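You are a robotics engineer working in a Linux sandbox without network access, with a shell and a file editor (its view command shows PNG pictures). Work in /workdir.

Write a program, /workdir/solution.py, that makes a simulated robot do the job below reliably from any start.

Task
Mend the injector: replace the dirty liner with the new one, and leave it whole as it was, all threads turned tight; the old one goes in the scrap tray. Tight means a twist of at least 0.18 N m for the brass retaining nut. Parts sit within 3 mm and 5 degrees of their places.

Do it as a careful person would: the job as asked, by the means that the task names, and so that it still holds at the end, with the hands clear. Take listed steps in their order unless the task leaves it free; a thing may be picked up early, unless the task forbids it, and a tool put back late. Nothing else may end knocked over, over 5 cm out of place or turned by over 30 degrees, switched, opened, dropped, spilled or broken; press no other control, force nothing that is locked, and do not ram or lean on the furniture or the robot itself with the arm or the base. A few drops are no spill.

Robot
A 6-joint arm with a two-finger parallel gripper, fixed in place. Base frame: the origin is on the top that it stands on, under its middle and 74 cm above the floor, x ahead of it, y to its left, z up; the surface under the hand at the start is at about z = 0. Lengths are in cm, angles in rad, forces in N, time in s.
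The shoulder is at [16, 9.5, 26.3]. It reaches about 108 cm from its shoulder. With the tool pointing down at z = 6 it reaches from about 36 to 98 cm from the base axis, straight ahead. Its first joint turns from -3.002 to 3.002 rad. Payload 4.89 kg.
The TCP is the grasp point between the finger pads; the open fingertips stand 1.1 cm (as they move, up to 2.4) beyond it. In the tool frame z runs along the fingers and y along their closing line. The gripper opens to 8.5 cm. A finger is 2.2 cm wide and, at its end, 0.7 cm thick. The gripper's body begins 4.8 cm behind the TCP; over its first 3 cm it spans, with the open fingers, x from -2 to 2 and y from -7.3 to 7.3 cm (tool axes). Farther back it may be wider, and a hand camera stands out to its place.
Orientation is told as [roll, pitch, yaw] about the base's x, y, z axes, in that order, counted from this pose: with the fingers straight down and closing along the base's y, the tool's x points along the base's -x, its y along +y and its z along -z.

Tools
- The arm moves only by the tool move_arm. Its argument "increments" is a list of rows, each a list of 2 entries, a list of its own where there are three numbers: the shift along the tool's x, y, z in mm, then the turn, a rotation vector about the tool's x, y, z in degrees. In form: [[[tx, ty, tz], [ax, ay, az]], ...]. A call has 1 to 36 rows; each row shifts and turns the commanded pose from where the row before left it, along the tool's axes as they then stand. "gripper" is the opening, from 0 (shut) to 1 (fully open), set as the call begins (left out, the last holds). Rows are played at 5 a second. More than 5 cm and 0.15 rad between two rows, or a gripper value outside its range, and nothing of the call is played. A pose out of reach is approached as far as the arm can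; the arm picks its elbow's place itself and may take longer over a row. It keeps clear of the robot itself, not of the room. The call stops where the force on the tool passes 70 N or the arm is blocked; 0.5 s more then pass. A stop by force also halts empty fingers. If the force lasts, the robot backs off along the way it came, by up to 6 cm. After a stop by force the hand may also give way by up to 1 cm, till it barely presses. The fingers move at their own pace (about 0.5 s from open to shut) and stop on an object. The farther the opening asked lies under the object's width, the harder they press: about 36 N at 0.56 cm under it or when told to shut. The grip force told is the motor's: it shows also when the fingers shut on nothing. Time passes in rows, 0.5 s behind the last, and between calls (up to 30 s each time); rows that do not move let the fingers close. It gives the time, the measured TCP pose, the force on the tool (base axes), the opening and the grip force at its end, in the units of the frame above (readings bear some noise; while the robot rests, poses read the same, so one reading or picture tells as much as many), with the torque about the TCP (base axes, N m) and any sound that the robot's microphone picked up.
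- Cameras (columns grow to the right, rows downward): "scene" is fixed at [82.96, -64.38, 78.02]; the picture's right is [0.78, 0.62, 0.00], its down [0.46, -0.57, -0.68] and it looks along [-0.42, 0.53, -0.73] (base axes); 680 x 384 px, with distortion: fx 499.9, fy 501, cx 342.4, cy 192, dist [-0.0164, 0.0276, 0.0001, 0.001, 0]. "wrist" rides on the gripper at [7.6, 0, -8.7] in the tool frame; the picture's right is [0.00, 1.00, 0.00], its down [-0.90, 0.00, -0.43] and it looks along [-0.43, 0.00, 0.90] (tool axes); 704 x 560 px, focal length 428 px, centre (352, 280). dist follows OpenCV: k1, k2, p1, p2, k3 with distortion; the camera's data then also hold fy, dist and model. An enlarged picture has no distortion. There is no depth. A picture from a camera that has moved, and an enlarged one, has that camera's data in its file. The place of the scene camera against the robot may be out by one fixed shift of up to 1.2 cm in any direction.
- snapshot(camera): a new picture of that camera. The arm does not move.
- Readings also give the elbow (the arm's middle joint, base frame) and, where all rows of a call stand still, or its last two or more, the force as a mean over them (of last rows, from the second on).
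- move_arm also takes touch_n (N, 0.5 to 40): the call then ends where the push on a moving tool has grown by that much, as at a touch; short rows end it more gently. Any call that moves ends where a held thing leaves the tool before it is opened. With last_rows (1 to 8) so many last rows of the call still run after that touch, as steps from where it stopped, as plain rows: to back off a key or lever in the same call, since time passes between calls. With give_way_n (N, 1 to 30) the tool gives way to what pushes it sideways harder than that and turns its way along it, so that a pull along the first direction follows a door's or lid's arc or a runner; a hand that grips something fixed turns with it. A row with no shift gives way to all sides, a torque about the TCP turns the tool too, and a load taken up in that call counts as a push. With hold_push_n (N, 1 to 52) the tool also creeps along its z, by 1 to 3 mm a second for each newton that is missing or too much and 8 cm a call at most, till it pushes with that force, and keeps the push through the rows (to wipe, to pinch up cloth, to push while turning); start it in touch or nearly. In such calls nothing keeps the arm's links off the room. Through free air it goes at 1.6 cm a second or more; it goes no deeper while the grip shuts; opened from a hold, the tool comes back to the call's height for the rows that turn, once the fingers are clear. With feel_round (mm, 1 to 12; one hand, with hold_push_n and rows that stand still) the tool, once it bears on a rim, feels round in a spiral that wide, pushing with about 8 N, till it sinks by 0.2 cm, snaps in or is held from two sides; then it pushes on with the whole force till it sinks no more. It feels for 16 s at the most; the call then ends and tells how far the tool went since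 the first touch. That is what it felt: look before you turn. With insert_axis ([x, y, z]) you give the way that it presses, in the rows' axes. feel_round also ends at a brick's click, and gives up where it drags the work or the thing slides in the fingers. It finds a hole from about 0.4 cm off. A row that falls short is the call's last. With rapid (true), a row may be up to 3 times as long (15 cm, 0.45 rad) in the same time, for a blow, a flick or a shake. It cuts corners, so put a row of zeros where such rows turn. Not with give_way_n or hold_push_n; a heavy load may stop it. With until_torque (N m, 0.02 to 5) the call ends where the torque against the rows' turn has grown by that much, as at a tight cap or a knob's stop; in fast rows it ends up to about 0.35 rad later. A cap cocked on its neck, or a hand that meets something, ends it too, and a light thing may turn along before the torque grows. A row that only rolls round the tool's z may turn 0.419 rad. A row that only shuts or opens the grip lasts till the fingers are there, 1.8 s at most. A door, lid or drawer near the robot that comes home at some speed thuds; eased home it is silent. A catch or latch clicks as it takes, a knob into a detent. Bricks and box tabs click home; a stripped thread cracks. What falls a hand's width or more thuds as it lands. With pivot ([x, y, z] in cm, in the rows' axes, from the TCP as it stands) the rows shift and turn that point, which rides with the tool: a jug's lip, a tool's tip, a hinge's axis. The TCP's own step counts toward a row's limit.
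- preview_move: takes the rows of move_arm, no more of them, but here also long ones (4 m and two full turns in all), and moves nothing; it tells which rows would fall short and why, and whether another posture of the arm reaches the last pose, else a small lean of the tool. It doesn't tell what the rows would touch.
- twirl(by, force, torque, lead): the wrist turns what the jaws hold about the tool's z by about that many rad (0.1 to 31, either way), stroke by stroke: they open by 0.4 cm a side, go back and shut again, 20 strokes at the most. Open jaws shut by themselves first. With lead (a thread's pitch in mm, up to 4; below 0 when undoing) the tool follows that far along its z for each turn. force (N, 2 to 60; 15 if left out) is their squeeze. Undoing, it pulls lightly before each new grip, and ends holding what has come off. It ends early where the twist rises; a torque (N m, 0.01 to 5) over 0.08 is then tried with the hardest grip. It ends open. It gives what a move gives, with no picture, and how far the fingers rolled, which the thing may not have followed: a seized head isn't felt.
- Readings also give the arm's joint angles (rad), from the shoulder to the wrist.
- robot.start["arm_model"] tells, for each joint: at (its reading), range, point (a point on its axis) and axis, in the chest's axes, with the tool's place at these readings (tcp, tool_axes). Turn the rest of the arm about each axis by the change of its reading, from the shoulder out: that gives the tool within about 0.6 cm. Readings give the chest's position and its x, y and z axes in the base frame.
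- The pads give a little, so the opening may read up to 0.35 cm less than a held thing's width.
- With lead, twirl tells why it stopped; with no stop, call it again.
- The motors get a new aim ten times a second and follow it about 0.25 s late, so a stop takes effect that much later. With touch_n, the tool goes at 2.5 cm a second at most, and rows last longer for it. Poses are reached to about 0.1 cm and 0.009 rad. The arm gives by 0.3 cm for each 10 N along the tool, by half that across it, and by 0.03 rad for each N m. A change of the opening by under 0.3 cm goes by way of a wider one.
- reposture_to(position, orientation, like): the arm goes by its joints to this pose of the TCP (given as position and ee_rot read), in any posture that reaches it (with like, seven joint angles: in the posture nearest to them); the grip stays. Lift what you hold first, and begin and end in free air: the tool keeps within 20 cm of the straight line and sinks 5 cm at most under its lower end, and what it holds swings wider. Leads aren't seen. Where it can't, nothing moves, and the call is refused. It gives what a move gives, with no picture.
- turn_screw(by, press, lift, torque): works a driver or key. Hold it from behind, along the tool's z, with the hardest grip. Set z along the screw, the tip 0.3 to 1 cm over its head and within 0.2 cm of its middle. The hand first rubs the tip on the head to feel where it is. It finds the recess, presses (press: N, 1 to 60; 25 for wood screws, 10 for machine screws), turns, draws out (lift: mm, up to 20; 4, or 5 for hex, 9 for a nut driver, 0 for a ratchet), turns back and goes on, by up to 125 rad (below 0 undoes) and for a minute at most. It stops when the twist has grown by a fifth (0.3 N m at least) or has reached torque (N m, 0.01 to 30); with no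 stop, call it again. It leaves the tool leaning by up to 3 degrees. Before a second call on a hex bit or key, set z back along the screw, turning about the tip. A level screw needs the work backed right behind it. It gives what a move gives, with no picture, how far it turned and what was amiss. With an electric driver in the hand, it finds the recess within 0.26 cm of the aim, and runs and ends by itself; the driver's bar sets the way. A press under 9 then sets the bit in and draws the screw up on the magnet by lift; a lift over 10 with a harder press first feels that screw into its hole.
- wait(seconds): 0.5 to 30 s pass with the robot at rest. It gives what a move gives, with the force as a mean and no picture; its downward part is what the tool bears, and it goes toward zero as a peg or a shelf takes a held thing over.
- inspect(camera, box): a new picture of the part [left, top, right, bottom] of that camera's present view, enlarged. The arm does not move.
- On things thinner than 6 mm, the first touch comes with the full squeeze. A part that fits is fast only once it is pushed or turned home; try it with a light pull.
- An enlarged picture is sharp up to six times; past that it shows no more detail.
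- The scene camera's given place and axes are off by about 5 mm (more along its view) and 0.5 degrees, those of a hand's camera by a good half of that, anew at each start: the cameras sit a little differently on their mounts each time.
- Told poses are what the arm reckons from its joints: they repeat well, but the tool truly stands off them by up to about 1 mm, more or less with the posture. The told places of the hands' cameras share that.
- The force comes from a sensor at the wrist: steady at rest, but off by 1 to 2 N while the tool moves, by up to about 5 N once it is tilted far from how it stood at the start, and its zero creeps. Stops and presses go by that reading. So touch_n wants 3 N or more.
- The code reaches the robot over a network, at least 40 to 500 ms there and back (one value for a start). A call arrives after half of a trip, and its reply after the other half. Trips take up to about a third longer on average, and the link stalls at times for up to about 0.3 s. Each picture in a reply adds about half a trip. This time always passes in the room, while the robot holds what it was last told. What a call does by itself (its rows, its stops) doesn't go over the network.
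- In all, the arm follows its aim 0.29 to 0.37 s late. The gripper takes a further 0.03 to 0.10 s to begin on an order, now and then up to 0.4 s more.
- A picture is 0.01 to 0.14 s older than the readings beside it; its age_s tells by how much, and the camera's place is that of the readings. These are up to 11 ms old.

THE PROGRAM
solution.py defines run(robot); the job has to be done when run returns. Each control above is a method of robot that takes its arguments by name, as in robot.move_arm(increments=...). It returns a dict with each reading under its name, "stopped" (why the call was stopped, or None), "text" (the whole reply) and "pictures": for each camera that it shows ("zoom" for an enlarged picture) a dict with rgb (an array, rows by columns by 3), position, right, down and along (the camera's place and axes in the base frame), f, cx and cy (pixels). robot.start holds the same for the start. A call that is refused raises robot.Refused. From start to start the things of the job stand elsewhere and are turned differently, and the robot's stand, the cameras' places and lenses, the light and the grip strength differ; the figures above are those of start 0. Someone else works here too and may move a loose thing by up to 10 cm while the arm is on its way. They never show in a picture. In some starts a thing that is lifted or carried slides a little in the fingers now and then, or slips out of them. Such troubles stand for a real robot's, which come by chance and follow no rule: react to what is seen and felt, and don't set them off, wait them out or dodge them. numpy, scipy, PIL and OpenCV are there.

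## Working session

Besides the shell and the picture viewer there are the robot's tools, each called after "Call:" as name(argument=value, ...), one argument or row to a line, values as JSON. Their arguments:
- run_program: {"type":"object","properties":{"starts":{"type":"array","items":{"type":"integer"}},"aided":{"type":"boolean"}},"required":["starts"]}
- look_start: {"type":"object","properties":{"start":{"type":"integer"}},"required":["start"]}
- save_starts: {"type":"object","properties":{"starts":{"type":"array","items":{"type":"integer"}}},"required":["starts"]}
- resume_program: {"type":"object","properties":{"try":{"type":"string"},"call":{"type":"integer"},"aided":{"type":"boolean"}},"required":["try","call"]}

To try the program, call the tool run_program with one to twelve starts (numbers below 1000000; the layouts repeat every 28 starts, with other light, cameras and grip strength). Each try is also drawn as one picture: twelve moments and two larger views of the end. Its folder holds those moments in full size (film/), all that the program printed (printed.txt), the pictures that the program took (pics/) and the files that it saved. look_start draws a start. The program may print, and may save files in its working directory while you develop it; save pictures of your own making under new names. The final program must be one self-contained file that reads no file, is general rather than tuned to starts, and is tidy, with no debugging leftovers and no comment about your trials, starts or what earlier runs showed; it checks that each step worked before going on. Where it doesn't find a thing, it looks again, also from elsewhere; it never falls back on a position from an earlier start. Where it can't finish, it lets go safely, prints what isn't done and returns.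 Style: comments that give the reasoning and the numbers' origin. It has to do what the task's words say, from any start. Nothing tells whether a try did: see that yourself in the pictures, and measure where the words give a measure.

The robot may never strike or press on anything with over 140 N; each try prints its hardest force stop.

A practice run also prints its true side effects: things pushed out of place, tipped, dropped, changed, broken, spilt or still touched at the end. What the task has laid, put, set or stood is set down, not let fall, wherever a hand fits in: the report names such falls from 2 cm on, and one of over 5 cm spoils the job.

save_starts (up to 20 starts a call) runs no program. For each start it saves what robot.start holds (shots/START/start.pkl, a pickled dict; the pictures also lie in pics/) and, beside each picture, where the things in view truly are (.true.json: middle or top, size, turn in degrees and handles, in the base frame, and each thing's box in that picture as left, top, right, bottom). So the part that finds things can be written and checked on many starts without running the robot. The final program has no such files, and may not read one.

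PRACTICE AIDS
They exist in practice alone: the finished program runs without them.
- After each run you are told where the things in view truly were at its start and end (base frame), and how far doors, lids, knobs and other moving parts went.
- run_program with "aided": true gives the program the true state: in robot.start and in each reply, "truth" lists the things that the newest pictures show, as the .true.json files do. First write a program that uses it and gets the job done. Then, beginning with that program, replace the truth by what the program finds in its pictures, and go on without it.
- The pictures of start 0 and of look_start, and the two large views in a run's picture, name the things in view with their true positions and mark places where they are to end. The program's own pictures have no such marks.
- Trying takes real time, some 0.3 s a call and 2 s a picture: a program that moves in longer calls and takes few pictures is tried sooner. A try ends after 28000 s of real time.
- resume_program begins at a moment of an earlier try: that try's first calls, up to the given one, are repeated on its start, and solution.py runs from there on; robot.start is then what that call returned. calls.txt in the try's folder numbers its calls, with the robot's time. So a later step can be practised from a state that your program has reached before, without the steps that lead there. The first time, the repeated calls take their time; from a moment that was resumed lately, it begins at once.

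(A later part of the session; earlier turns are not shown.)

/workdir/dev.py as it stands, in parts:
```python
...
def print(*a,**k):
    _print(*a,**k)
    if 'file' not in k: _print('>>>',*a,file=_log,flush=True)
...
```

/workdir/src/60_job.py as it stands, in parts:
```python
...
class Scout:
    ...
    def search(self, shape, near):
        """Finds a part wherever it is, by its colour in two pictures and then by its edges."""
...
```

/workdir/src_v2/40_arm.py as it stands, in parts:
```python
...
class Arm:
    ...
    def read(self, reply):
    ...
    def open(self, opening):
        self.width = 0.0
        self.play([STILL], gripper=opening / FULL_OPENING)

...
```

Call:
run_program(
  starts=[7,8,9,10,11,12,14,15,16,17,18,19],
  aided=true,
)

```text
start 7: the program ran to its end; ended at 910 s after 577 calls; force stops 0; side effects: none; picture: runs/015_start7/film.png
truly, at the start (base frame, cm): new liner middle [68.4, -29.3, 4.9], turned -6.0 degrees; septum head middle [49.0, -29.0, 10.6], turned 0.0 degrees; green septum cap middle [49.0, -29.0, 12.3], turned 0.0 degrees; brass retaining nut middle [49.0, -29.0, 9.1], turned 0.0 degrees; inj scrap top [30.1, -24.1, 0.4], turned -19.0 degrees; scrap tray middle [30.1, -24.1, 1.2], turned -19.0 degrees; injector stand middle [49.0, -29.0, 4.4], turned 0.0 degrees
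truly, at the end (base frame, cm): septum head middle [48.9, -29.0, 10.6], turned -4.0 degrees; green septum cap middle [48.9, -29.0, 12.3], turned -4.0 degrees; brass retaining nut middle [49.0, -29.0, 9.1], turned 149.0 degrees; dirty liner middle [29.9, -23.9, 0.8], turned -110.0 degrees; inj scrap top [29.5, -23.9, 0.4], turned -19.0 degrees; injector stand middle [49.0, -29.0, 4.4], turned -1.0 degrees; liner board middle [68.4, -29.9, 2.2], turned -6.0 degrees; scrap tray middle [29.5, -23.9, 1.2], turned -19.0 degrees; injector leaflet middle [70.9, -1.4, 13.3], turned -11.0 degrees; teal t-shirt middle [30.9, 0.8, 5.4], its own corners (two of the hem, then the upper outer ends) [[22.7, 3.8, 0.6], [26.1, 2.0, 0.5], [23.2, -3.9, 3.0], [23.5, -3.9, 0.5]], the middle of its top edge [33.4, 1.2, 9.6], 11% lying open; white laundry tub middle [32.0, 1.0, 3.8], turned 0.0 degrees
The nut is tight at 0.37 N m.
The injector is mended.

start 8: the program ran to its end; ended at 351 s after 236 calls; force stops 0; side effects: none; picture: runs/015_start8/film.png
truly, at the start (base frame, cm): new liner middle [63.9, -29.1, 4.9], turned -7.0 degrees; septum head middle [49.0, -29.0, 10.6], turned 0.0 degrees; green septum cap middle [49.0, -29.0, 12.3], turned 0.0 degrees; brass retaining nut middle [49.0, -29.0, 9.1], turned 0.0 degrees; inj scrap top [31.9, -25.5, 0.4], turned 14.0 degrees; scrap tray middle [31.9, -25.5, 1.2], turned 14.0 degrees
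truly, at the end (base frame, cm): septum head middle [49.0, -29.0, 10.6], turned 2.0 degrees; green septum cap middle [49.0, -29.0, 12.3], turned 2.0 degrees; brass retaining nut middle [49.0, -29.1, 9.1], turned 170.0 degrees; dirty liner middle [32.1, -25.9, 0.8], turned 137.0 degrees; inj scrap top [32.3, -25.7, 0.4], turned 16.0 degrees; injector stand middle [49.0, -29.1, 4.4], turned 1.0 degrees; liner board middle [63.9, -29.6, 2.2], turned -7.0 degrees; scrap tray middle [32.3, -25.7, 1.2], turned 16.0 degrees; injector leaflet middle [72.5, -4.0, 13.3], turned 5.0 degrees; teal t-shirt middle [30.9, 0.8, 5.4], its own corners (two of the hem, then the upper outer ends) [[22.7, 3.8, 0.6], [26.1, 2.0, 0.5], [23.2, -3.9, 3.0], [23.5, -3.9, 0.5]], the middle of its top edge [33.4, 1.2, 9.6], 11% lying open; white laundry tub middle [32.0, 1.0, 3.8], turned 0.0 degrees
The nut is tight at 0.37 N m.
The injector is mended.

start 9: the program ran to its end; ended at 385 s after 251 calls; force stops 0; side effects: none; picture: runs/015_start9/film.png
truly, at the start (base frame, cm): new liner middle [68.2, -34.3, 4.9], turned 3.0 degrees; septum head middle [49.0, -34.0, 10.6], turned 0.0 degrees; green septum cap middle [49.0, -34.0, 12.3], turned 0.0 degrees; brass retaining nut middle [49.0, -34.0, 9.1], turned 0.0 degrees; inj scrap top [31.5, -30.4, 0.4], turned -21.0 degrees; teal t-shirt middle [30.9, -4.2, 5.4], its own corners (two of the hem, then the upper outer ends) [[22.7, -1.2, 0.6], [26.1, -3.0, 0.5], [23.2, -8.9, 3.0], [23.5, -8.9, 0.5]], the middle of its top edge [33.4, -3.8, 9.6], 11% lying open; scrap tray middle [31.5, -30.4, 1.2], turned -21.0 degrees; injector stand middle [49.0, -34.0, 4.4], turned 0.0 degrees; white laundry tub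 middle [32.0, -4.0, 3.8], turned 0.0 degrees
truly, at the end (base frame, cm): septum head middle [48.7, -33.9, 10.6], turned -1.0 degrees; green septum cap middle [48.7, -33.9, 12.3], turned -1.0 degrees; brass retaining nut middle [48.8, -34.0, 9.1], turned 72.0 degrees; dirty liner middle [30.8, -31.1, 0.8], turned -141.0 degrees; inj scrap top [31.1, -30.6, 0.4], turned -23.0 degrees; injector stand middle [48.8, -34.0, 4.4], turned -1.0 degrees; scrap tray middle [31.1, -30.6, 1.2], turned -23.0 degrees; liner board middle [68.2, -34.9, 2.2], turned 3.0 degrees; injector leaflet middle [69.1, -6.3, 13.3], turned 20.0 degrees; teal t-shirt middle [30.9, -4.2, 5.4], its own corners (two of the hem, then the upper outer ends) [[22.7, -1.2, 0.6], [26.1, -3.0, 0.5], [23.2, -8.9, 3.0], [23.5, -8.9, 0.5]], the middle of its top edge [33.4, -3.8, 9.6], 11% lying open; white laundry tub middle [32.0, -4.0, 3.8], turned 0.0 degrees
The nut is tight at 0.42 N m.
The injector is mended.

start 10: the program ran to its end; ended at 367 s after 238 calls; force stops 0; side effects: none; picture: runs/015_start10/film.png
truly, at the start (base frame, cm): new liner middle [63.0, -24.2, 4.9], turned -6.0 degrees; septum head middle [49.0, -24.0, 10.6], turned 0.0 degrees; green septum cap middle [49.0, -24.0, 12.3], turned 0.0 degrees; brass retaining nut middle [49.0, -24.0, 9.1], turned 0.0 degrees; inj scrap top [30.4, -22.2, 0.4], turned -40.0 degrees; scrap tray middle [30.4, -22.2, 1.2], turned -40.0 degrees; injector stand middle [49.0, -24.0, 4.4], turned 0.0 degrees
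truly, at the end (base frame, cm): septum head middle [48.8, -24.0, 10.6], turned -6.0 degrees; green septum cap middle [48.8, -24.0, 12.3], turned -6.0 degrees; brass retaining nut middle [48.8, -24.0, 9.1], turned 78.0 degrees; dirty liner middle [30.5, -22.5, 0.8], turned -129.0 degrees; inj scrap top [30.4, -22.2, 0.4], turned -40.0 degrees; injector stand middle [48.8, -24.0, 4.4], turned 0.0 degrees; liner board middle [62.9, -24.8, 2.2], turned -6.0 degrees; scrap tray middle [30.4, -22.2, 1.2], turned -40.0 degrees; teal t-shirt middle [30.9, 5.8, 5.4], its own corners (two of the hem, then the upper outer ends) [[22.7, 8.8, 0.6], [26.1, 7.0, 0.5], [23.2, 1.1, 3.0], [23.5, 1.1, 0.5]], the middle of its top edge [33.4, 6.2, 9.6], 11% lying open; injector leaflet middle [69.6, 7.7, 13.3], turned -3.0 degrees; white laundry tub middle [32.0, 6.0, 3.8], turned 0.0 degrees
The nut is tight at 0.39 N m.
The injector is mended.

start 11: the program ran to its end; ended at 363 s after 254 calls; force stops 0; side effects: none; picture: runs/015_start11/film.png
truly, at the start (base frame, cm): new liner middle [65.8, -29.4, 4.9], turned 3.0 degrees; septum head middle [49.0, -29.0, 10.6], turned 0.0 degrees; green septum cap middle [49.0, -29.0, 12.3], turned 0.0 degrees; brass retaining nut middle [49.0, -29.0, 9.1], turned 0.0 degrees; inj scrap top [29.3, -31.6, 0.4], turned -20.0 degrees; injector leaflet middle [67.5, -3.0, 13.3], turned -9.0 degrees; teal t-shirt middle [30.9, 0.8, 5.4], its own corners (two of the hem, then the upper outer ends) [[22.7, 3.8, 0.6], [26.1, 2.0, 0.5], [23.2, -3.9, 3.0], [23.5, -3.9, 0.5]], the middle of its top edge [33.4, 1.2, 9.6], 11% lying open; white laundry tub middle [32.0, 1.0, 3.8], turned 0.0 degrees; injector stand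 middle [49.0, -29.0, 4.4], turned 0.0 degrees
truly, at the end (base frame, cm): septum head middle [49.0, -28.8, 10.6], turned 3.0 degrees; green septum cap middle [49.0, -28.8, 12.3], turned 3.0 degrees; brass retaining nut middle [49.0, -28.9, 9.1], turned 85.0 degrees; dirty liner middle [29.0, -31.3, 0.8], turned -109.0 degrees; inj scrap top [28.7, -31.4, 0.4], turned -20.0 degrees; injector stand middle [49.0, -28.9, 4.4], turned 1.0 degrees; liner board middle [65.9, -30.0, 2.2], turned 3.0 degrees; scrap tray middle [28.7, -31.4, 1.2], turned -20.0 degrees; injector leaflet middle [67.5, -3.0, 13.3], turned -9.0 degrees; teal t-shirt middle [30.9, 0.8, 5.4], its own corners (two of the hem, then the upper outer ends) [[22.7, 3.8, 0.6], [26.1, 2.0, 0.5], [23.2, -3.9, 3.0], [23.5, -3.9, 0.5]], the middle of its top edge [33.4, 1.2, 9.6], 11% lying open; white laundry tub middle [32.0, 1.0, 3.8], turned 0.0 degrees
The nut is tight at 0.37 N m.
The injector is mended.

start 12: the program ran to its end; ended at 419 s after 280 calls; force stops 0; side effects: none; picture: runs/015_start12/film.png
truly, at the start (base frame, cm): new liner middle [32.0, -20.5, 4.9], turned -174.0 degrees; septum head middle [51.0, -21.0, 10.6], turned -180.0 degrees; green septum cap middle [51.0, -21.0, 12.3], turned -180.0 degrees; brass retaining nut middle [51.0, -21.0, 9.1], turned -180.0 degrees; inj scrap top [72.1, -23.9, 0.4], turned 158.0 degrees; injector leaflet middle [31.5, -44.4, 13.3], turned 160.0 degrees; liner board middle [31.9, -19.9, 2.2], turned -174.0 degrees
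truly, at the end (base frame, cm): septum head middle [50.9, -20.8, 10.6], turned 147.0 degrees; green septum cap middle [50.9, -20.8, 12.3], turned 147.0 degrees; brass retaining nut middle [50.9, -20.8, 9.1], turned -133.0 degrees; dirty liner middle [73.9, -24.6, 0.8], turned 157.0 degrees; inj scrap top [72.3, -24.0, 0.4], turned 157.0 degrees; injector stand middle [50.9, -20.8, 4.4], turned -179.0 degrees; liner board middle [31.9, -19.9, 2.2], turned -174.0 degrees; scrap tray middle [72.3, -24.0, 1.2], turned 157.0 degrees; injector leaflet middle [31.5, -44.4, 13.3], turned 160.0 degrees; teal t-shirt middle [69.1, -50.8, 5.4], its own corners (two of the hem, then the upper outer ends) [[77.3, -53.8, 0.6], [73.9, -52.0, 0.5], [76.8, -46.1, 3.0], [76.5, -46.1, 0.5]], the middle of its top edge [66.6, -51.2, 9.6], 11% lying open; white laundry tub middle [68.0, -51.0, 3.8], turned 180.0 degrees
While putting the nut back: the part slipped from the fingers.
The nut is tight at 0.39 N m.
The injector is mended.

start 14: the program ran to its end; ended at 334 s after 260 calls; force stops 0; side effects: none; picture: runs/015_start14/film.png
truly, at the start (base frame, cm): new liner middle [68.0, -29.3, 4.9], turned 8.0 degrees; septum head middle [49.0, -29.0, 10.6], turned 0.0 degrees; green septum cap middle [49.0, -29.0, 12.3], turned 0.0 degrees; brass retaining nut middle [49.0, -29.0, 9.1], turned 0.0 degrees; inj scrap top [26.4, -23.8, 0.4], turned -17.0 degrees; injector leaflet middle [70.9, -3.0, 13.3], turned -18.0 degrees; teal t-shirt middle [30.9, 0.8, 5.4], its own corners (two of the hem, then the upper outer ends) [[22.7, 3.8, 0.6], [26.1, 2.0, 0.5], [23.2, -4.0, 3.0], [23.5, -3.9, 0.5]], the middle of its top edge [33.4, 1.2, 9.6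], 11% lying open; white laundry tub middle [32.0, 1.0, 3.8], turned 0.0 degrees
truly, at the end (base frame, cm): new liner middle [48.7, -28.9, 6.5], turned -4.0 degrees; septum head middle [48.7, -28.9, 10.6], turned 5.0 degrees; green septum cap middle [48.7, -28.9, 12.3], turned 5.0 degrees; brass retaining nut middle [48.7, -28.9, 9.1], turned 76.0 degrees; dirty liner middle [26.0, -24.1, 0.8], turned -110.0 degrees; inj scrap top [26.3, -23.8, 0.4], turned -17.0 degrees; injector stand middle [48.7, -28.9, 4.4], turned 5.0 degrees; liner board middle [68.1, -29.8, 2.2], turned 9.0 degrees; scrap tray middle [26.3, -23.8, 1.2], turned -17.0 degrees; injector leaflet middle [70.9, -3.0, 13.3], turned -18.0 degrees; teal t-shirt middle [30.9, 0.8, 5.4], its own corners (two of the hem, then the upper outer ends) [[22.7, 3.8, 0.6], [26.1, 2.0, 0.5], [23.2, -4.0, 3.0], [23.5, -3.9, 0.5]], the middle of its top edge [33.4, 1.2, 9.6], 11% lying open; white laundry tub middle [32.0, 1.0, 3.8], turned 0.0 degrees
The nut is tight at 0.40 N m.
The injector is mended.

start 15: the program ran to its end; ended at 489 s after 342 calls; force stops 0; side effects: none; picture: runs/015_start15/film.png
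truly, at the start (base frame, cm): new liner middle [66.7, -34.2, 4.9], turned 2.0 degrees; septum head middle [49.0, -34.0, 10.6], turned 0.0 degrees; green septum cap middle [49.0, -34.0, 12.3], turned 0.0 degrees; brass retaining nut middle [49.0, -34.0, 9.1], turned 0.0 degrees; inj scrap top [29.5, -37.5, 0.4], turned 23.0 degrees; teal t-shirt middle [30.9, -4.2, 5.4], its own corners (two of the hem, then the upper outer ends) [[22.7, -1.2, 0.6], [26.1, -3.0, 0.5], [23.2, -8.9, 3.0], [23.5, -8.9, 0.5]], the middle of its top edge [33.4, -3.8, 9.6], 11% lying open; injector leaflet middle [67.5, -2.9, 13.3], turned 4.0 degrees; white laundry tub middle [32.0, -4.0, 3.8], turned 0.0 degrees; injector stand middle [49.0, -34.0, 4.4], turned 0.0 degrees; liner board middle [66.7, -34.8, 2.2], turned 2.0 degrees
truly, at the end (base frame, cm): septum head middle [48.9, -34.0, 10.6], turned -2.0 degrees; green septum cap middle [48.9, -34.0, 12.3], turned -2.0 degrees; brass retaining nut middle [48.9, -33.9, 9.1], turned 75.0 degrees; dirty liner middle [29.5, -37.4, 0.8], turned 115.0 degrees; inj scrap top [29.9, -37.3, 0.4], turned 23.0 degrees; injector stand middle [48.9, -33.9, 4.4], turned 0.0 degrees; liner board middle [66.7, -34.8, 2.2], turned 2.0 degrees; scrap tray middle [29.9, -37.3, 1.2], turned 23.0 degrees; injector leaflet middle [67.5, -2.9, 13.3], turned 4.0 degrees; teal t-shirt middle [30.9, -4.2, 5.4], its own corners (two of the hem, then the upper outer ends) [[22.7, -1.2, 0.6], [26.1, -3.0, 0.5], [23.2, -8.9, 3.0], [23.5, -8.9, 0.5]], the middle of its top edge [33.4, -3.8, 9.6], 11% lying open; white laundry tub middle [32.0, -4.0, 3.8], turned 0.0 degrees
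The nut is tight at 0.39 N m.
The injector is mended.

start 16: the program ran to its end; ended at 586 s after 525 calls; force stops 0; side effects: none; picture: runs/015_start16/film.png
truly, at the start (base frame, cm): new liner middle [35.3, -20.6, 4.9], turned 158.0 degrees; septum head middle [51.0, -21.0, 10.6], turned -180.0 degrees; green septum cap middle [51.0, -21.0, 12.3], turned -180.0 degrees; brass retaining nut middle [51.0, -21.0, 9.1], turned -180.0 degrees; inj scrap top [70.8, -22.8, 0.4], turned -154.0 degrees; injector leaflet middle [32.5, -50.9, 13.3], turned -173.0 degrees; liner board middle [35.5, -20.0, 2.2], turned 158.0 degrees; injector stand middle [51.0, -21.0, 4.4], turned 180.0 degrees
truly, at the end (base frame, cm): septum head middle [51.0, -20.9, 10.6], turned 146.0 degrees; green septum cap middle [51.0, -20.9, 12.3], turned 146.0 degrees; brass retaining nut middle [51.0, -20.9, 9.1], turned 99.0 degrees; dirty liner middle [70.8, -22.6, 0.8], turned 115.0 degrees; inj scrap top [71.1, -22.6, 0.4], turned -154.0 degrees; injector stand middle [51.0, -20.9, 4.4], turned 180.0 degrees; liner board middle [35.5, -20.0, 2.2], turned 158.0 degrees; scrap tray middle [71.1, -22.6, 1.2], turned -154.0 degrees; injector leaflet middle [32.5, -50.9, 13.3], turned -173.0 degrees; teal t-shirt middle [69.1, -50.8, 5.4], its own corners (two of the hem, then the upper outer ends) [[77.3, -53.8, 0.6], [73.9, -52.0, 0.5], [76.8, -46.1, 3.0], [76.5, -46.1, 0.5]], the middle of its top edge [66.6, -51.2, 9.6], 11% lying open; white laundry tub middle [68.0, -51.0, 3.8], turned 180.0 degrees
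The nut is tight at 0.37 N m.
The injector is mended.

start 17: the program ran to its end; ended at 562 s after 401 calls; force stops 0; side effects: none; picture: runs/015_start17/film.png
truly, at the start (base frame, cm): new liner middle [63.7, -29.1, 4.9], turned 3.0 degrees; septum head middle [49.0, -29.0, 10.6], turned 0.0 degrees; green septum cap middle [49.0, -29.0, 12.3], turned 0.0 degrees; brass retaining nut middle [49.0, -29.0, 9.1], turned 0.0 degrees; inj scrap top [30.8, -27.2, 0.4], turned -19.0 degrees
truly, at the end (base frame, cm): septum head middle [48.8, -29.2, 10.6], turned 7.0 degrees; green septum cap middle [48.8, -29.2, 12.3], turned 7.0 degrees; brass retaining nut middle [48.8, -29.2, 9.1], turned 165.0 degrees; dirty liner middle [30.6, -27.4, 0.8], turned -139.0 degrees; inj scrap top [30.5, -27.3, 0.4], turned -20.0 degrees; injector stand middle [48.8, -29.2, 4.4], turned -2.0 degrees; liner board middle [63.7, -29.7, 2.2], turned 3.0 degrees; scrap tray middle [30.5, -27.3, 1.2], turned -20.0 degrees; injector leaflet middle [70.8, -2.4, 13.3], turned 4.0 degrees; teal t-shirt middle [30.9, 0.8, 5.4], its own corners (two of the hem, then the upper outer ends) [[22.7, 3.8, 0.6], [26.1, 2.0, 0.5], [23.2, -3.9, 3.0], [23.5, -3.9, 0.5]], the middle of its top edge [33.4, 1.2, 9.6], 11% lying open; white laundry tub middle [32.0, 1.0, 3.8], turned 0.0 degrees
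The nut is tight at 0.36 N m.
The injector is mended.

start 18: the program ran to its end; ended at 361 s after 247 calls; force stops 0; side effects: none; picture: runs/015_start18/film.png
truly, at the start (base frame, cm): new liner middle [66.4, -29.4, 4.9], turned 0.0 degrees; septum head middle [49.0, -29.0, 10.6], turned 0.0 degrees; green septum cap middle [49.0, -29.0, 12.3], turned 0.0 degrees; brass retaining nut middle [49.0, -29.0, 9.1], turned 0.0 degrees; inj scrap top [29.1, -28.6, 0.4], turned 10.0 degrees; scrap tray middle [29.1, -28.6, 1.2], turned 10.0 degrees
truly, at the end (base frame, cm): septum head middle [49.1, -28.8, 10.6], turned 101.0 degrees; green septum cap middle [49.1, -28.8, 12.3], turned 101.0 degrees; brass retaining nut middle [49.1, -28.8, 9.1], turned 137.0 degrees; dirty liner middle [29.3, -28.7, 0.8], turned -109.0 degrees; inj scrap top [28.8, -28.6, 0.4], turned 9.0 degrees; injector stand middle [49.1, -28.8, 4.4], turned 8.0 degrees; liner board middle [66.4, -30.0, 2.2], turned 0.0 degrees; scrap tray middle [28.8, -28.6, 1.2], turned 9.0 degrees; injector leaflet middle [67.8, -7.9, 13.3], turned 11.0 degrees; teal t-shirt middle [30.9, 0.8, 5.4], its own corners (two of the hem, then the upper outer ends) [[22.7, 3.8, 0.6], [26.1, 2.0, 0.5], [23.2, -3.9, 3.0], [23.5, -3.9, 0.5]], the middle of its top edge [33.4, 1.2, 9.6], 11% lying open; white laundry tub middle [32.0, 1.0, 3.8], turned 0.0 degrees
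The nut is tight at 0.47 N m.
The injector is mended.

start 19: the program ran to its end; ended at 370 s after 256 calls; force stops 0; side effects: none; picture: runs/015_start19/film.png
truly, at the start (base frame, cm): new liner middle [68.4, -24.1, 4.9], turned -6.0 degrees; septum head middle [49.0, -24.0, 10.6], turned 0.0 degrees; green septum cap middle [49.0, -24.0, 12.3], turned 0.0 degrees; brass retaining nut middle [49.0, -24.0, 9.1], turned 0.0 degrees; inj scrap top [26.4, -22.4, 0.4], turned -9.0 degrees; scrap tray middle [26.4, -22.4, 1.2], turned -9.0 degrees
truly, at the end (base frame, cm): septum head middle [48.9, -24.0, 10.6], turned 5.0 degrees; green septum cap middle [48.9, -24.0, 12.3], turned 5.0 degrees; brass retaining nut middle [49.0, -24.0, 9.1], turned 166.0 degrees; dirty liner middle [26.5, -22.6, 0.8], turned -99.0 degrees; inj scrap top [25.9, -22.4, 0.4], turned -9.0 degrees; injector stand middle [49.0, -24.0, 4.4], turned 0.0 degrees; liner board middle [68.3, -24.7, 2.2], turned -6.0 degrees; scrap tray middle [25.9, -22.4, 1.2], turned -9.0 degrees; injector leaflet middle [68.5, -0.4, 13.3], turned -4.0 degrees; teal t-shirt middle [30.9, 5.8, 5.4], its own corners (two of the hem, then the upper outer ends) [[22.7, 8.8, 0.6], [26.1, 7.0, 0.5], [23.2, 1.1, 3.0], [23.5, 1.1, 0.5]], the middle of its top edge [33.4, 6.2, 9.6], 11% lying open; white laundry tub middle [32.0, 6.0, 3.8], turned 0.0 degrees
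The nut is tight at 0.37 N m.
The injector is mended.
```

```bash
cd /workdir && cat > steps.py <<'E'
import sys,re,glob
for d in sorted(glob.glob(f'runs/{sys.argv[1]}_*'),key=lambda s:int(s.split('start')[1])):
    n=0;last=0;out=[]
    for l in open(d+'/log.txt'):
        m=re.match(r'  #(\d+)',l)
        if m: n=int(m[1])
        if l.startswith('==='): out.append(f'{l.split()[1]}:{n-last}'); last=n
    print(d[5:],' '.join(out))
E
python3 steps.py 015; grep -h 'mounting\|see_nut' runs/015_start{7,15,16,17}/log.txt
```

```text
015_start7 survey:17 remove_nut:48 remove_head:21 scrap_liner:30 insert_liner:31 refit_head:31 refit_nut:27 tighten:371
015_start8 survey:17 remove_nut:51 remove_head:27 scrap_liner:24 insert_liner:26 refit_head:29 refit_nut:30 tighten:31
015_start9 survey:17 remove_nut:55 remove_head:25 scrap_liner:29 insert_liner:26 refit_head:26 refit_nut:30 tighten:42
015_start10 survey:17 remove_nut:49 remove_head:21 scrap_liner:25 insert_liner:32 refit_head:28 refit_nut:22 tighten:43
015_start11 survey:17 remove_nut:56 remove_head:21 scrap_liner:23 insert_liner:37 refit_head:28 refit_nut:28 tighten:43
015_start12 survey:17 remove_nut:51 remove_head:24 scrap_liner:25 insert_liner:34 refit_head:27 refit_nut:61 tighten:40
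015_start14 survey:17 remove_nut:57 remove_head:25 scrap_liner:30 insert_liner:27 refit_head:31 refit_nut:34 tighten:38
015_start15 survey:17 remove_nut:48 remove_head:21 scrap_liner:25 insert_liner:33 refit_head:30 refit_nut:31 tighten:136
015_start16 survey:17 remove_nut:54 remove_head:27 scrap_liner:30 insert_liner:32 refit_head:30 refit_nut:23 tighten:311
015_start17 survey:17 remove_nut:51 remove_head:21 scrap_liner:23 insert_liner:31 refit_head:32 refit_nut:23 tighten:202
015_start18 survey:17 remove_nut:55 remove_head:22 scrap_liner:25 insert_liner:32 refit_head:28 refit_nut:28 tighten:39
015_start19 survey:17 remove_nut:55 remove_head:27 scrap_liner:24 insert_liner:32 refit_head:33 refit_nut:25 tighten:42
mounting -> ([-0.09  0.26 -0.21 -0.   -0.    0.  ],[ 48.98 -29.03   8.8 ],1.40) 
mounting -> ([-0.05  0.22 -0.16 -0.   -0.01  0.  ],[ 48.98 -29.04   8.8 ],3.62) 
see_nut -> 8.46 
see_nut -> 8.50 
mounting -> ([-0.14  0.22 -0.22  0.    0.    0.  ],[ 48.9  -34.06   8.8 ],0.73) 
mounting -> ([-0.16  0.19 -0.19  0.    0.    0.  ],[ 48.9  -34.06   8.8 ],2.01) 
see_nut -> 8.45 
see_nut -> 8.43 
mounting -> ([-0.08 -0.06 -0.04  0.    0.   -0.  ],[ 51.11 -21.03   8.8 ],0.83) 
mounting -> ([-0.1  -0.09 -0.01  0.    0.   -0.  ],[ 51.11 -21.03   8.8 ],2.30) 
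see_nut -> 8.42 
see_nut -> 8.49 
mounting -> ([ 0.26 -0.09  0.09  0.    0.    0.  ],[ 48.96 -29.06   8.8 ],0.88) 
mounting -> ([ 0.26 -0.12  0.14  0.    0.    0.  ],[ 48.96 -29.06   8.8 ],0.87) 
see_nut -> 8.47 
see_nut -> 8.53 
```

```bash
cd /workdir && cat > sh.py <<'E'
import sys,re
# sh.py run from_marker to_marker [max]  -> compact log
L=open(f'runs/{sys.argv[1]}/log.txt').read().split('\n')
f=lambda m,d:(next((i for i,l in enumerate(L) if (l.startswith(f'  {m} ') if m[0]=='#' else m in l)),d))
a,b=f(sys.argv[2],0),f(sys.argv[3],len(L))
for l in L[a:b+1][:int(sys.argv[4]) if len(sys.argv)>4 else 999]:
    l=re.sub(r"\['stopped in row (\d+): (.{0,40}).*",r'STOP\1 \2',l); l=re.sub(r' +',' ',l).replace(', ',' ').replace("'",'').replace('{} ','').replace('r[0. 0. 0.] ','').replace('d[0. 0. 0.] ','').replace('[ ','[')
    l=re.sub(r' t\d+\.\d+','',l); l=re.sub(r'gf\S+ ','',l); l=re.sub(r'rot\[-?0\.0\d* -?0\.0\d* (\S+)\]',r'y\1',l)
    print(l[:220])
E
python3 sh.py 015_start17 '=== refit_head' '=== tighten' 85
```

```text
=== refit_head -> None 
 #178 n3 d[-83.4 -79.7 8. ] r[0. 0. 7.] p[49.55 -40.65 16.27] y-0.824 F[0.3 0.2 -0.1] Tz0.0 gap3.41 j6 -0.154 
 #179 n3 d[0. 0. 104.] {touch_n: 10.0 gripper: 0.606} p[49.53 -40.59 5.88] y-0.824 F[0.3 -0.6 0.2] Tz0.02 gap5.21 j6 -0.154 
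 #180 inspect
 fit brass nut Pose([49.48 -40.62 0. ],[0. 0. 1.],0.58) guess [49.6 -40.77 0. ] TRUE brass retaining nut [49.5 -40.6 0.8] tilt 0 yaw 135.0
 #182 n1 d[-0.1 -0.4 0. ] r[0. 0. -0.] {gripper: 0.606} p[49.53 -40.59 5.87] y-0.824 F[0.4 -0.4 0.2] Tz0.02 gap5.21 j6 -0.154 
 #183 n7 d[0. 0. 33.8] {touch_n: 6} p[49.57 -40.64 2.53] y-0.824 F[0.4 0.1 0.5] Tz0.01 gap5.21 j6 -0.154 
 #184 n1 d[0.6 -0.4 0. ] p[49.42 -40.67 2.52] y-0.824 F[0.6 -0.3 -0.2] Tz0.0 gap5.21 j6 -0.157 
 #185 n1 d[-0. 0.5 0. ] p[49.46 -40.59 2.53] y-0.824 F[0.4 -0.4 -0.5] Tz0.01 gap5.21 j6 -0.155 
 #186 n2 {gripper: 0.335} p[49.45 -40.6 2.53] y-0.824 F[0.15 -0.49 -0.17] Tz0.0 gap3.6 j6 -0.155 
grip -> None brass nut grasp [-0.042 0. 2.53 ] [0.004 0. -1. ]
 #187 inspect
 fit brass nut Pose([49.39 -40.61 0.11],[-0.01 0.01 1. ],0.62) guess [49.48 -40.62 -0. ] TRUE brass retaining nut [49.5 -40.6 0.8] tilt 0 yaw 135.0
see_grasp brass nut [0.027 -0.053 2.416] [0.013 0. -1. ] 0.62
 #188 n3 d[0. 0. -15.] {touch_n: 7} p[49.46 -40.55 4.01] y-0.824 F[0.0 0.1 -1.5] Tz-0.02 gap3.6 j6 -0.155 
 #191 n4 d[0. 0. -125.4] p[49.45 -40.55 16.54] y-0.824 F[0.1 0.5 -1.0] Tz-0.01 gap3.6 j6 -0.154 
 #192 n5 d[43. 101.7 -7.9] r[0. 0. -37.] p[51.28 -29.49 17.33] y-0.176 F[-0.1 -0.2 -1.0] Tz0.0 gap3.6 j6 -0.649 
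 #193 inspect
 fit septum head Pose([48.83 -29.1 8.8 ],[0. 0. 1.],0.48) guess [48.79 -29.1 8.8 ] TRUE septum head [48.9 -29.1 10.6] tilt 0 yaw 2.0
 #194 inspect
 fit brass nut Pose([51.18 -29.53 14.93],[-0.01 0. 1. ],0.68) guess [51.3 -29.49 14.8 ] TRUE brass retaining nut [51.3 -29.5 15.6] tilt 0 yaw 172.0
see_grasp brass nut [0.078 -0.058 2.4 ] [0.014 0. -1. ] 0.68
check_grasp -> None brass nut grasp [-0.042 0. 2.53 ] [0.004 0. -1. ]
 #195 n1 d[25.4 -0.5 14.1] p[48.79 -29.14 15.94] y-0.176 F[-0.2 0.1 -0.7] Tz0.01 gap3.6 j6 -0.681 
 #196 n1 d[-0. 0.3 -0. ] p[48.8 -29.13 15.93] y-0.176 F[-0.1 0.2 -0.4] Tz0.02 gap3.6 j6 -0.681 
 #197 n26 d[-0.2 0. 51. ] {touch_n: 4} p[48.78 -28.96 11.42] y-0.176 F[3.5 1.9 -1.2] Tz0.02 gap3.47 j6 -0.681 STOP25 the force on the tool changed by as much
 #198 n2 p[48.78 -28.96 11.42] y-0.176 F[3.42 2.03 -1.38] Tz0.02 gap3.47 j6 -0.681 
=== refit_nut -> None 
 #199 n1 d[-0. 0. 0.5] p[48.78 -28.96 11.42] y-0.176 F[3.4 2.2 -1.4] Tz0.02 gap3.47 j6 -0.681 
 #200 n14 d[0. 0. 1.1] r[0. 0. 199.] {until_torque: 0.1} p[48.94 -29.26 11.31] y2.63 F[6.7 -7.0 -1.4] Tz0.04 gap3.47 j6 2.794 
 #201 n1 {gripper: 0.606} p[48.93 -29.27 11.3] y2.629 F[0.15 -0.27 -0.26] Tz-0.01 gap5.15 j6 2.794 
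 #202 n1 d[0.4 0.2 -0.3] r[0. 0. -0.] p[48.78 -29.08 11.31] y2.629 F[0.4 -0.2 -0.4] Tz0.0 gap5.15 j6 2.796 
 #203 n14 r[0. 0. -315.] p[48.8 -29.08 11.36] y1.838 F[0.5 -0.3 -0.3] Tz0.01 gap5.15 j6 -2.697 
 #204 n2 {gripper: 0.335} p[48.77 -29.11 11.38] y1.838 F[-0.68 -0.58 0.16] Tz0.02 gap3.6 j6 -2.698 
grip -> None brass nut grasp [0.013 0. 2.591] [-0.002 0. -1. ]
 #205 n1 d[0. 0. 0.5] p[48.77 -29.11 11.38] y1.838 F[-1.1 -0.1 2.2] Tz0.01 gap3.6 j6 -2.7 
 #206 n22 d[0. 0. 1.8] r[0. 0. 315.] {until_torque: 0.1} p[48.71 -29.11 11.2] y2.618 F[-3.7 -1.3 3.8] Tz0.03 gap3.6 j6 2.806 
 #207 n1 {gripper: 0.606} p[48.71 -29.11 11.19] y2.615 F[0.18 -0.43 -0.26] Tz0.01 gap5.15 j6 2.81 
 #208 n1 d[0. 0. -0.5] r[0. 0. -0.] p[48.81 -29.11 11.11] y2.623 F[0.2 -0.1 0.0] Tz0.0 gap5.15 j6 2.801 
 #209 n14 r[0. 0. -315.] p[48.8 -29.12 11.08] y1.841 F[0.5 0.6 -0.3] Tz0.01 gap5.15 j6 -2.702 
 #210 n2 {gripper: 0.335} p[48.76 -29.13 11.08] y1.841 F[-1.34 -0.2 0.07] Tz-0.01 gap3.47 j6 -2.702 
grip -> None brass nut grasp [-0.004 0. 2.466] [-0.002 0. -1. ]
 #211 n1 d[0. 0. 0.5] p[48.76 -29.13 11.08] y1.841 F[-2.2 -0.9 0.1] Tz0.0 gap3.47 j6 -2.702 
 #212 n23 d[0. 0. 1.8] r[0. 0. 315.] {until_torque: 0.1} p[48.72 -29.16 10.9] y2.616 F[-1.7 -2.2 2.2] Tz0.02 gap3.47 j6 2.808 
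 #213 n1 {gripper: 0.606} p[48.8 -29.15 10.85] y2.618 F[-0.32 0.03 0.22] Tz0.0 gap5.15 j6 2.806 
 #214 n1 d[0. 0. -0.5] p[48.8 -29.14 10.84] y2.618 F[-0.2 0.4 -0.1] Tz0.01 gap5.15 j6 2.805 
 #215 n14 r[0. 0. -315.] p[48.8 -29.13 10.89] y1.843 F[0.3 -0.2 -0.1] Tz0.0 gap5.15 j6 -2.702 
 #216 n2 {gripper: 0.335} p[48.78 -29.14 10.9] y1.843 F[-0.01 -0.01 0.27] Tz0.02 gap3.6 j6 -2.704 
grip -> None brass nut grasp [-0.024 0. 2.461] [0. 0. -1.]
 #217 n1 d[0. 0. 0.5] p[48.78 -29.14 10.9] y1.843 F[0.2 0.2 0.0] Tz-0.01 gap3.6 j6 -2.704 
 #218 n36 d[0. 0. 0.9] r[0. 0. 165.] {until_torque: 0.1} p[48.83 -29.22 10.8] y-1.031 F[1.8 -4.5 0.1] Tz0.04 gap3.6 j6 0.173 
 #219 n33 d[0. 0. 0.8] r[0. 0. 151.] {until_torque: 0.1} p[48.85 -29.17 10.75] y-2.63 F[3.3 0.4 -0.3] Tz-0.09 gap3.6 j6 1.772 STOP22 the torque grew by the amount asked; the
 #220 n1 r[0. 0. 2.] p[48.83 -29.19 10.75] y-2.657 F[1.5 2.0 0.3] Tz0.13 gap3.6 j6 1.796 
 #221 n1 r[0. 0. 2.] p[48.83 -29.19 10.75] y-2.696 F[0.0 -0.1 -0.1] Tz0.15 gap3.6 j6 1.836 
 #222 n1 r[0. 0. 2.] p[48.83 -29.19 10.75] y-2.735 F[0.1 0.1 0.3] Tz0.14 gap3.56 j6 1.874 
 #223 n1 r[0. 0. 2.] p[48.82 -29.19 10.75] y-2.778 F[-0.6 0.4 -0.1] Tz0.1 gap3.56 j6 1.918 
 #224 n1 r[0. 0. 2.] p[48.81 -29.2 10.75] y-2.817 F[-0.3 0.3 0.0] Tz0.08 gap3.56 j6 1.958 
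 #225 n1 r[0. 0. 2.] p[48.81 -29.2 10.75] y-2.855 F[0.6 -0.3 -0.2] Tz0.02 gap3.53 j6 1.997 
 #226 n1 r[0. 0. 2.] p[48.82 -29.19 10.75] y-2.899 F[0.4 0.1 0.1] Tz0.11 gap3.47 j6 2.039 
 #227 n1 r[0. 0. 2.] p[48.81 -29.2 10.75] y-2.932 F[-0.3 -0.5 0.0] Tz0.21 gap3.47 j6 2.072 
 #228 n1 r[0. 0. 2.] p[48.81 -29.2 10.75] y-2.972 F[0.6 -0.1 -0.5] Tz0.24 gap3.47 j6 2.112 
 #229 n1 r[0. 0. 2.] p[48.8 -29.2 10.75] y-3.009 F[-0.2 -0.1 -0.1] Tz0.29 gap3.47 j6 2.149 
 #230 n1 r[0. 0. 2.] p[48.81 -29.2 10.75] y-3.044 F[0.8 0.3 -0.4] Tz0.35 gap3.47 j6 2.183 
 #231 n1 r[0. 0. 2.] p[48.81 -29.2 10.75] y-3.089 F[0.1 -0.1 -0.1] Tz0.3 gap3.53 j6 2.231 
 #232 n1 r[0. 0. 2.] p[48.8 -29.2 10.76] y-3.128 F[0.1 0.1 -0.2] Tz0.25 gap3.56 j6 2.267 
 #233 n1 r[0. 0. 2.] p[48.81 -29.2 10.76] y3.112 F[0.3 -0.2 0.0] Tz0.28 gap3.56 j6 2.311 
 #234 n1 r[0. 0. 2.] p[48.81 -29.2 10.76] y3.074 F[0.6 0.3 -0.2] Tz0.27 gap3.56 j6 2.349 
 #235 n1 r[0. 0. 2.] p[48.82 -29.2 10.76] y3.035 F[1.0 0.0 -0.2] Tz0.24 gap3.6 j6 2.388 
 #236 n1 r[0. 0. 2.] p[48.81 -29.2 10.75] y2.992 F[0.1 0.0 -0.1] Tz0.22 gap3.6 j6 2.433 
 #237 n1 r[0. 0. 2.] p[48.82 -29.2 10.75] y2.952 F[0.4 -0.1 0.3] Tz0.2 gap3.6 j6 2.471 
 #238 n1 r[0. 0. 2.] p[48.81 -29.2 10.75] y2.909 F[-0.7 0.4 0.0] Tz0.15 gap3.6 j6 2.513 
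 #239 n1 r[0. 0. 2.] p[48.82 -29.21 10.75] y2.868 F[0.7 -0.1 0.5] Tz0.13 gap3.56 j6 2.555 
 #240 n1 r[0. 0. 2.] p[48.83 -29.2 10.75] y2.824 F[1.0 0.1 0.5] Tz0.08 gap3.56 j6 2.602 
 #241 n1 r[0. 0. 2.] p[48.84 -29.21 10.75] y2.787 F[0.7 0.1 -0.3] Tz0.05 gap3.53 j6 2.637 
 #242 n1 r[0. 0. 2.] p[48.78 -29.19 10.76] y2.742 F[0.5 0.3 0.1] Tz-0.02 gap3.47 j6 2.683 
 #243 n1 r[0. 0. 2.] p[48.79 -29.19 10.76] y2.712 F[1.0 -0.2 -0.4] Tz0.19 gap3.47 j6 2.712 
 #244 n1 r[0. 0. 2.] p[48.79 -29.19 10.76] y2.677 F[0.1 -0.1 -0.2] Tz0.3 gap3.47 j6 2.747 
 #245 n1 r[0. 0. 2.] p[48.81 -29.2 10.76] y2.635 F[0.9 -0.5 -0.6] Tz0.31 gap3.53 j6 2.787 
 #246 n1 r[0. 0. 2.] p[48.8 -29.2 10.75] y2.595 F[0.6 0.2 0.1] Tz0.31 gap3.56 j6 2.827 
 #247 n1 r[0. 0. 2.] p[48.81 -29.2 10.75] y2.557 F[0.4 -0.1 -0.2] Tz0.28 gap3.56 j6 2.866 
 #248 n1 r[0. 0. 2.] p[48.8 -29.2 10.75] y2.515 F[0.2 0.3 0.1] Tz0.25 gap3.6 j6 2.908 
 #249 n1 r[0. 0. 2.] p[48.8 -29.2 10.74] y2.471 F[0.4 -0.1 -0.3] Tz0.24 gap3.6 j6 2.953 
 #250 n1 {gripper: 0.606} p[48.8 -29.2 10.74] y2.461 F[0.13 0.14 -0.31] Tz-0.01 gap5.15 j6 2.962 
 #251 n1 d[-0.6 -0.4 -0.9] r[0. 0. -0.] p[48.69 -29.14 10.83] y2.461 F[0.4 0.0 -0.5] Tz0.01 gap5.15 j6 2.96 
 #252 n15 r[0. 0. -324.] p[48.73 -29.14 10.81] y1.84 F[0.3 0.1 -0.2] Tz0.0 gap5.15 j6 -2.7 
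```

```bash
cd /workdir && cat > tw.py <<'E'
import sys,re,glob,numpy as np
for d in sorted(sum((glob.glob(f'runs/{a}_*') for a in sys.argv[1:]),[])):
    t=open(d+'/log.txt').read()
    if '=== refit_nut' not in t: continue
    L=t.split('=== refit_nut')[-1].split('\n'); T=[];G=[]
    for l in L:
        m=re.search(r'Tz(\S+) gap(\S+) gf(\S+)',l)
        if m and (re.search(r' n1 .* r\[0. 0. [12]\.\]',l) or 'torque grew' in l): T.append(float(m[1])); G.append(float(m[3]))
    T=np.array(T); print(d[5:],'gf',np.median(G) if G else '',len(T),' '.join(f'{int(round(x*100))}' for x in T[:34]))
E
python3 tw.py 014 015; grep -E 'r\[ *-?0. +-?0. +-[0-9]{2,3}\.\]' runs/015_start17/log.txt | head -3 | cut -c1-200
```

```text
014_start1 gf 34.3 7 -3 13 17 21 26 33 43
014_start13 gf 18.1 27 -7 9 10 9 11 -4 2 12 17 23 28 30 31 25 26 26 19 21 19 13 15 6 -2 -4 19 26 34
014_start2 gf 20.0 6 -13 12 14 26 23 39
014_start3 gf 24.5 6 -13 5 2 10 19 47
014_start5 gf 41.9 6 -8 14 18 23 31 38
014_start6 gf 27.55 12 -13 17 21 27 23 18 15 11 2 2 30 38
015_start10 gf 31.7 5 -12 14 20 22 36
015_start11 gf 26.9 11 -7 10 13 11 11 5 4 19 21 27 38
015_start12 gf 21.05 12 -12 18 25 27 22 18 16 13 10 5 24 41
015_start14 gf 33.4 9 -16 9 16 24 18 8 6 27 35
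015_start15 gf 15.850000000000001 92 -8 16 20 16 15 12 6 4 20 24 30 30 29 29 25 25 22 21 19 18 15 11 4 3 23 29 29 27 25 24 23 21 18 15
015_start16 gf 20.5 263 -10 14 16 23 20 17 14 -4 2 0 23 30 38 29 30 25 25 21 21 17 16 11 7 1 0 20 28 32 27 28 24 23 20 15
015_start17 gf 17.65 170 -9 13 15 14 10 8 2 11 21 24 29 35 30 25 28 27 24 22 20 15 13 8 5 -2 19 30 31 31 28 25 24 -27 7 3
015_start18 gf 25.45 6 -14 11 17 16 32 50
015_start19 gf 24.4 13 -10 7 18 17 16 11 10 8 1 11 25 27 34
015_start7 gf 19.4 326 -7 14 15 12 9 0 11 17 20 24 32 31 31 28 28 22 23 21 15 14 11 7 4 1 32 33 29 23 26 24 21 19 15 15
015_start8 gf 29.6 5 -12 16 19 24 35
015_start9 gf 26.8 6 -8 10 13 17 27 40
  #3 t4.2 n10 d[-327.8  170.6   54.2] r[  0.   0. -42.] {} p[48.48, -27.45, 32.0] rot[-0.003, 0.002, 0.726] F[-0.1, -0.4, 0.0] Tz-0.01 gap8.53 gf0.1 j6 -1.567 
  #31 t43.9 n19 d[ 0.   0.  -1.7] r[   0.    0. -315.] {} p[48.99, -29.0, 11.04] rot[0.001, -0.003, 1.941] F[0.0, -0.2, -3.5] Tz-0.05 gap3.56 gf17.9 j6 -2.796 
  #38 t61.5 n19 d[ 0.   0.  -1.8] r[   0.    0. -315.] {} p[48.98, -28.99, 11.26] rot[0.002, -0.002, 1.946] F[0.1, 0.0, -4.1] Tz-0.05 gap3.56 gf17.3 j6 -2.8 
```

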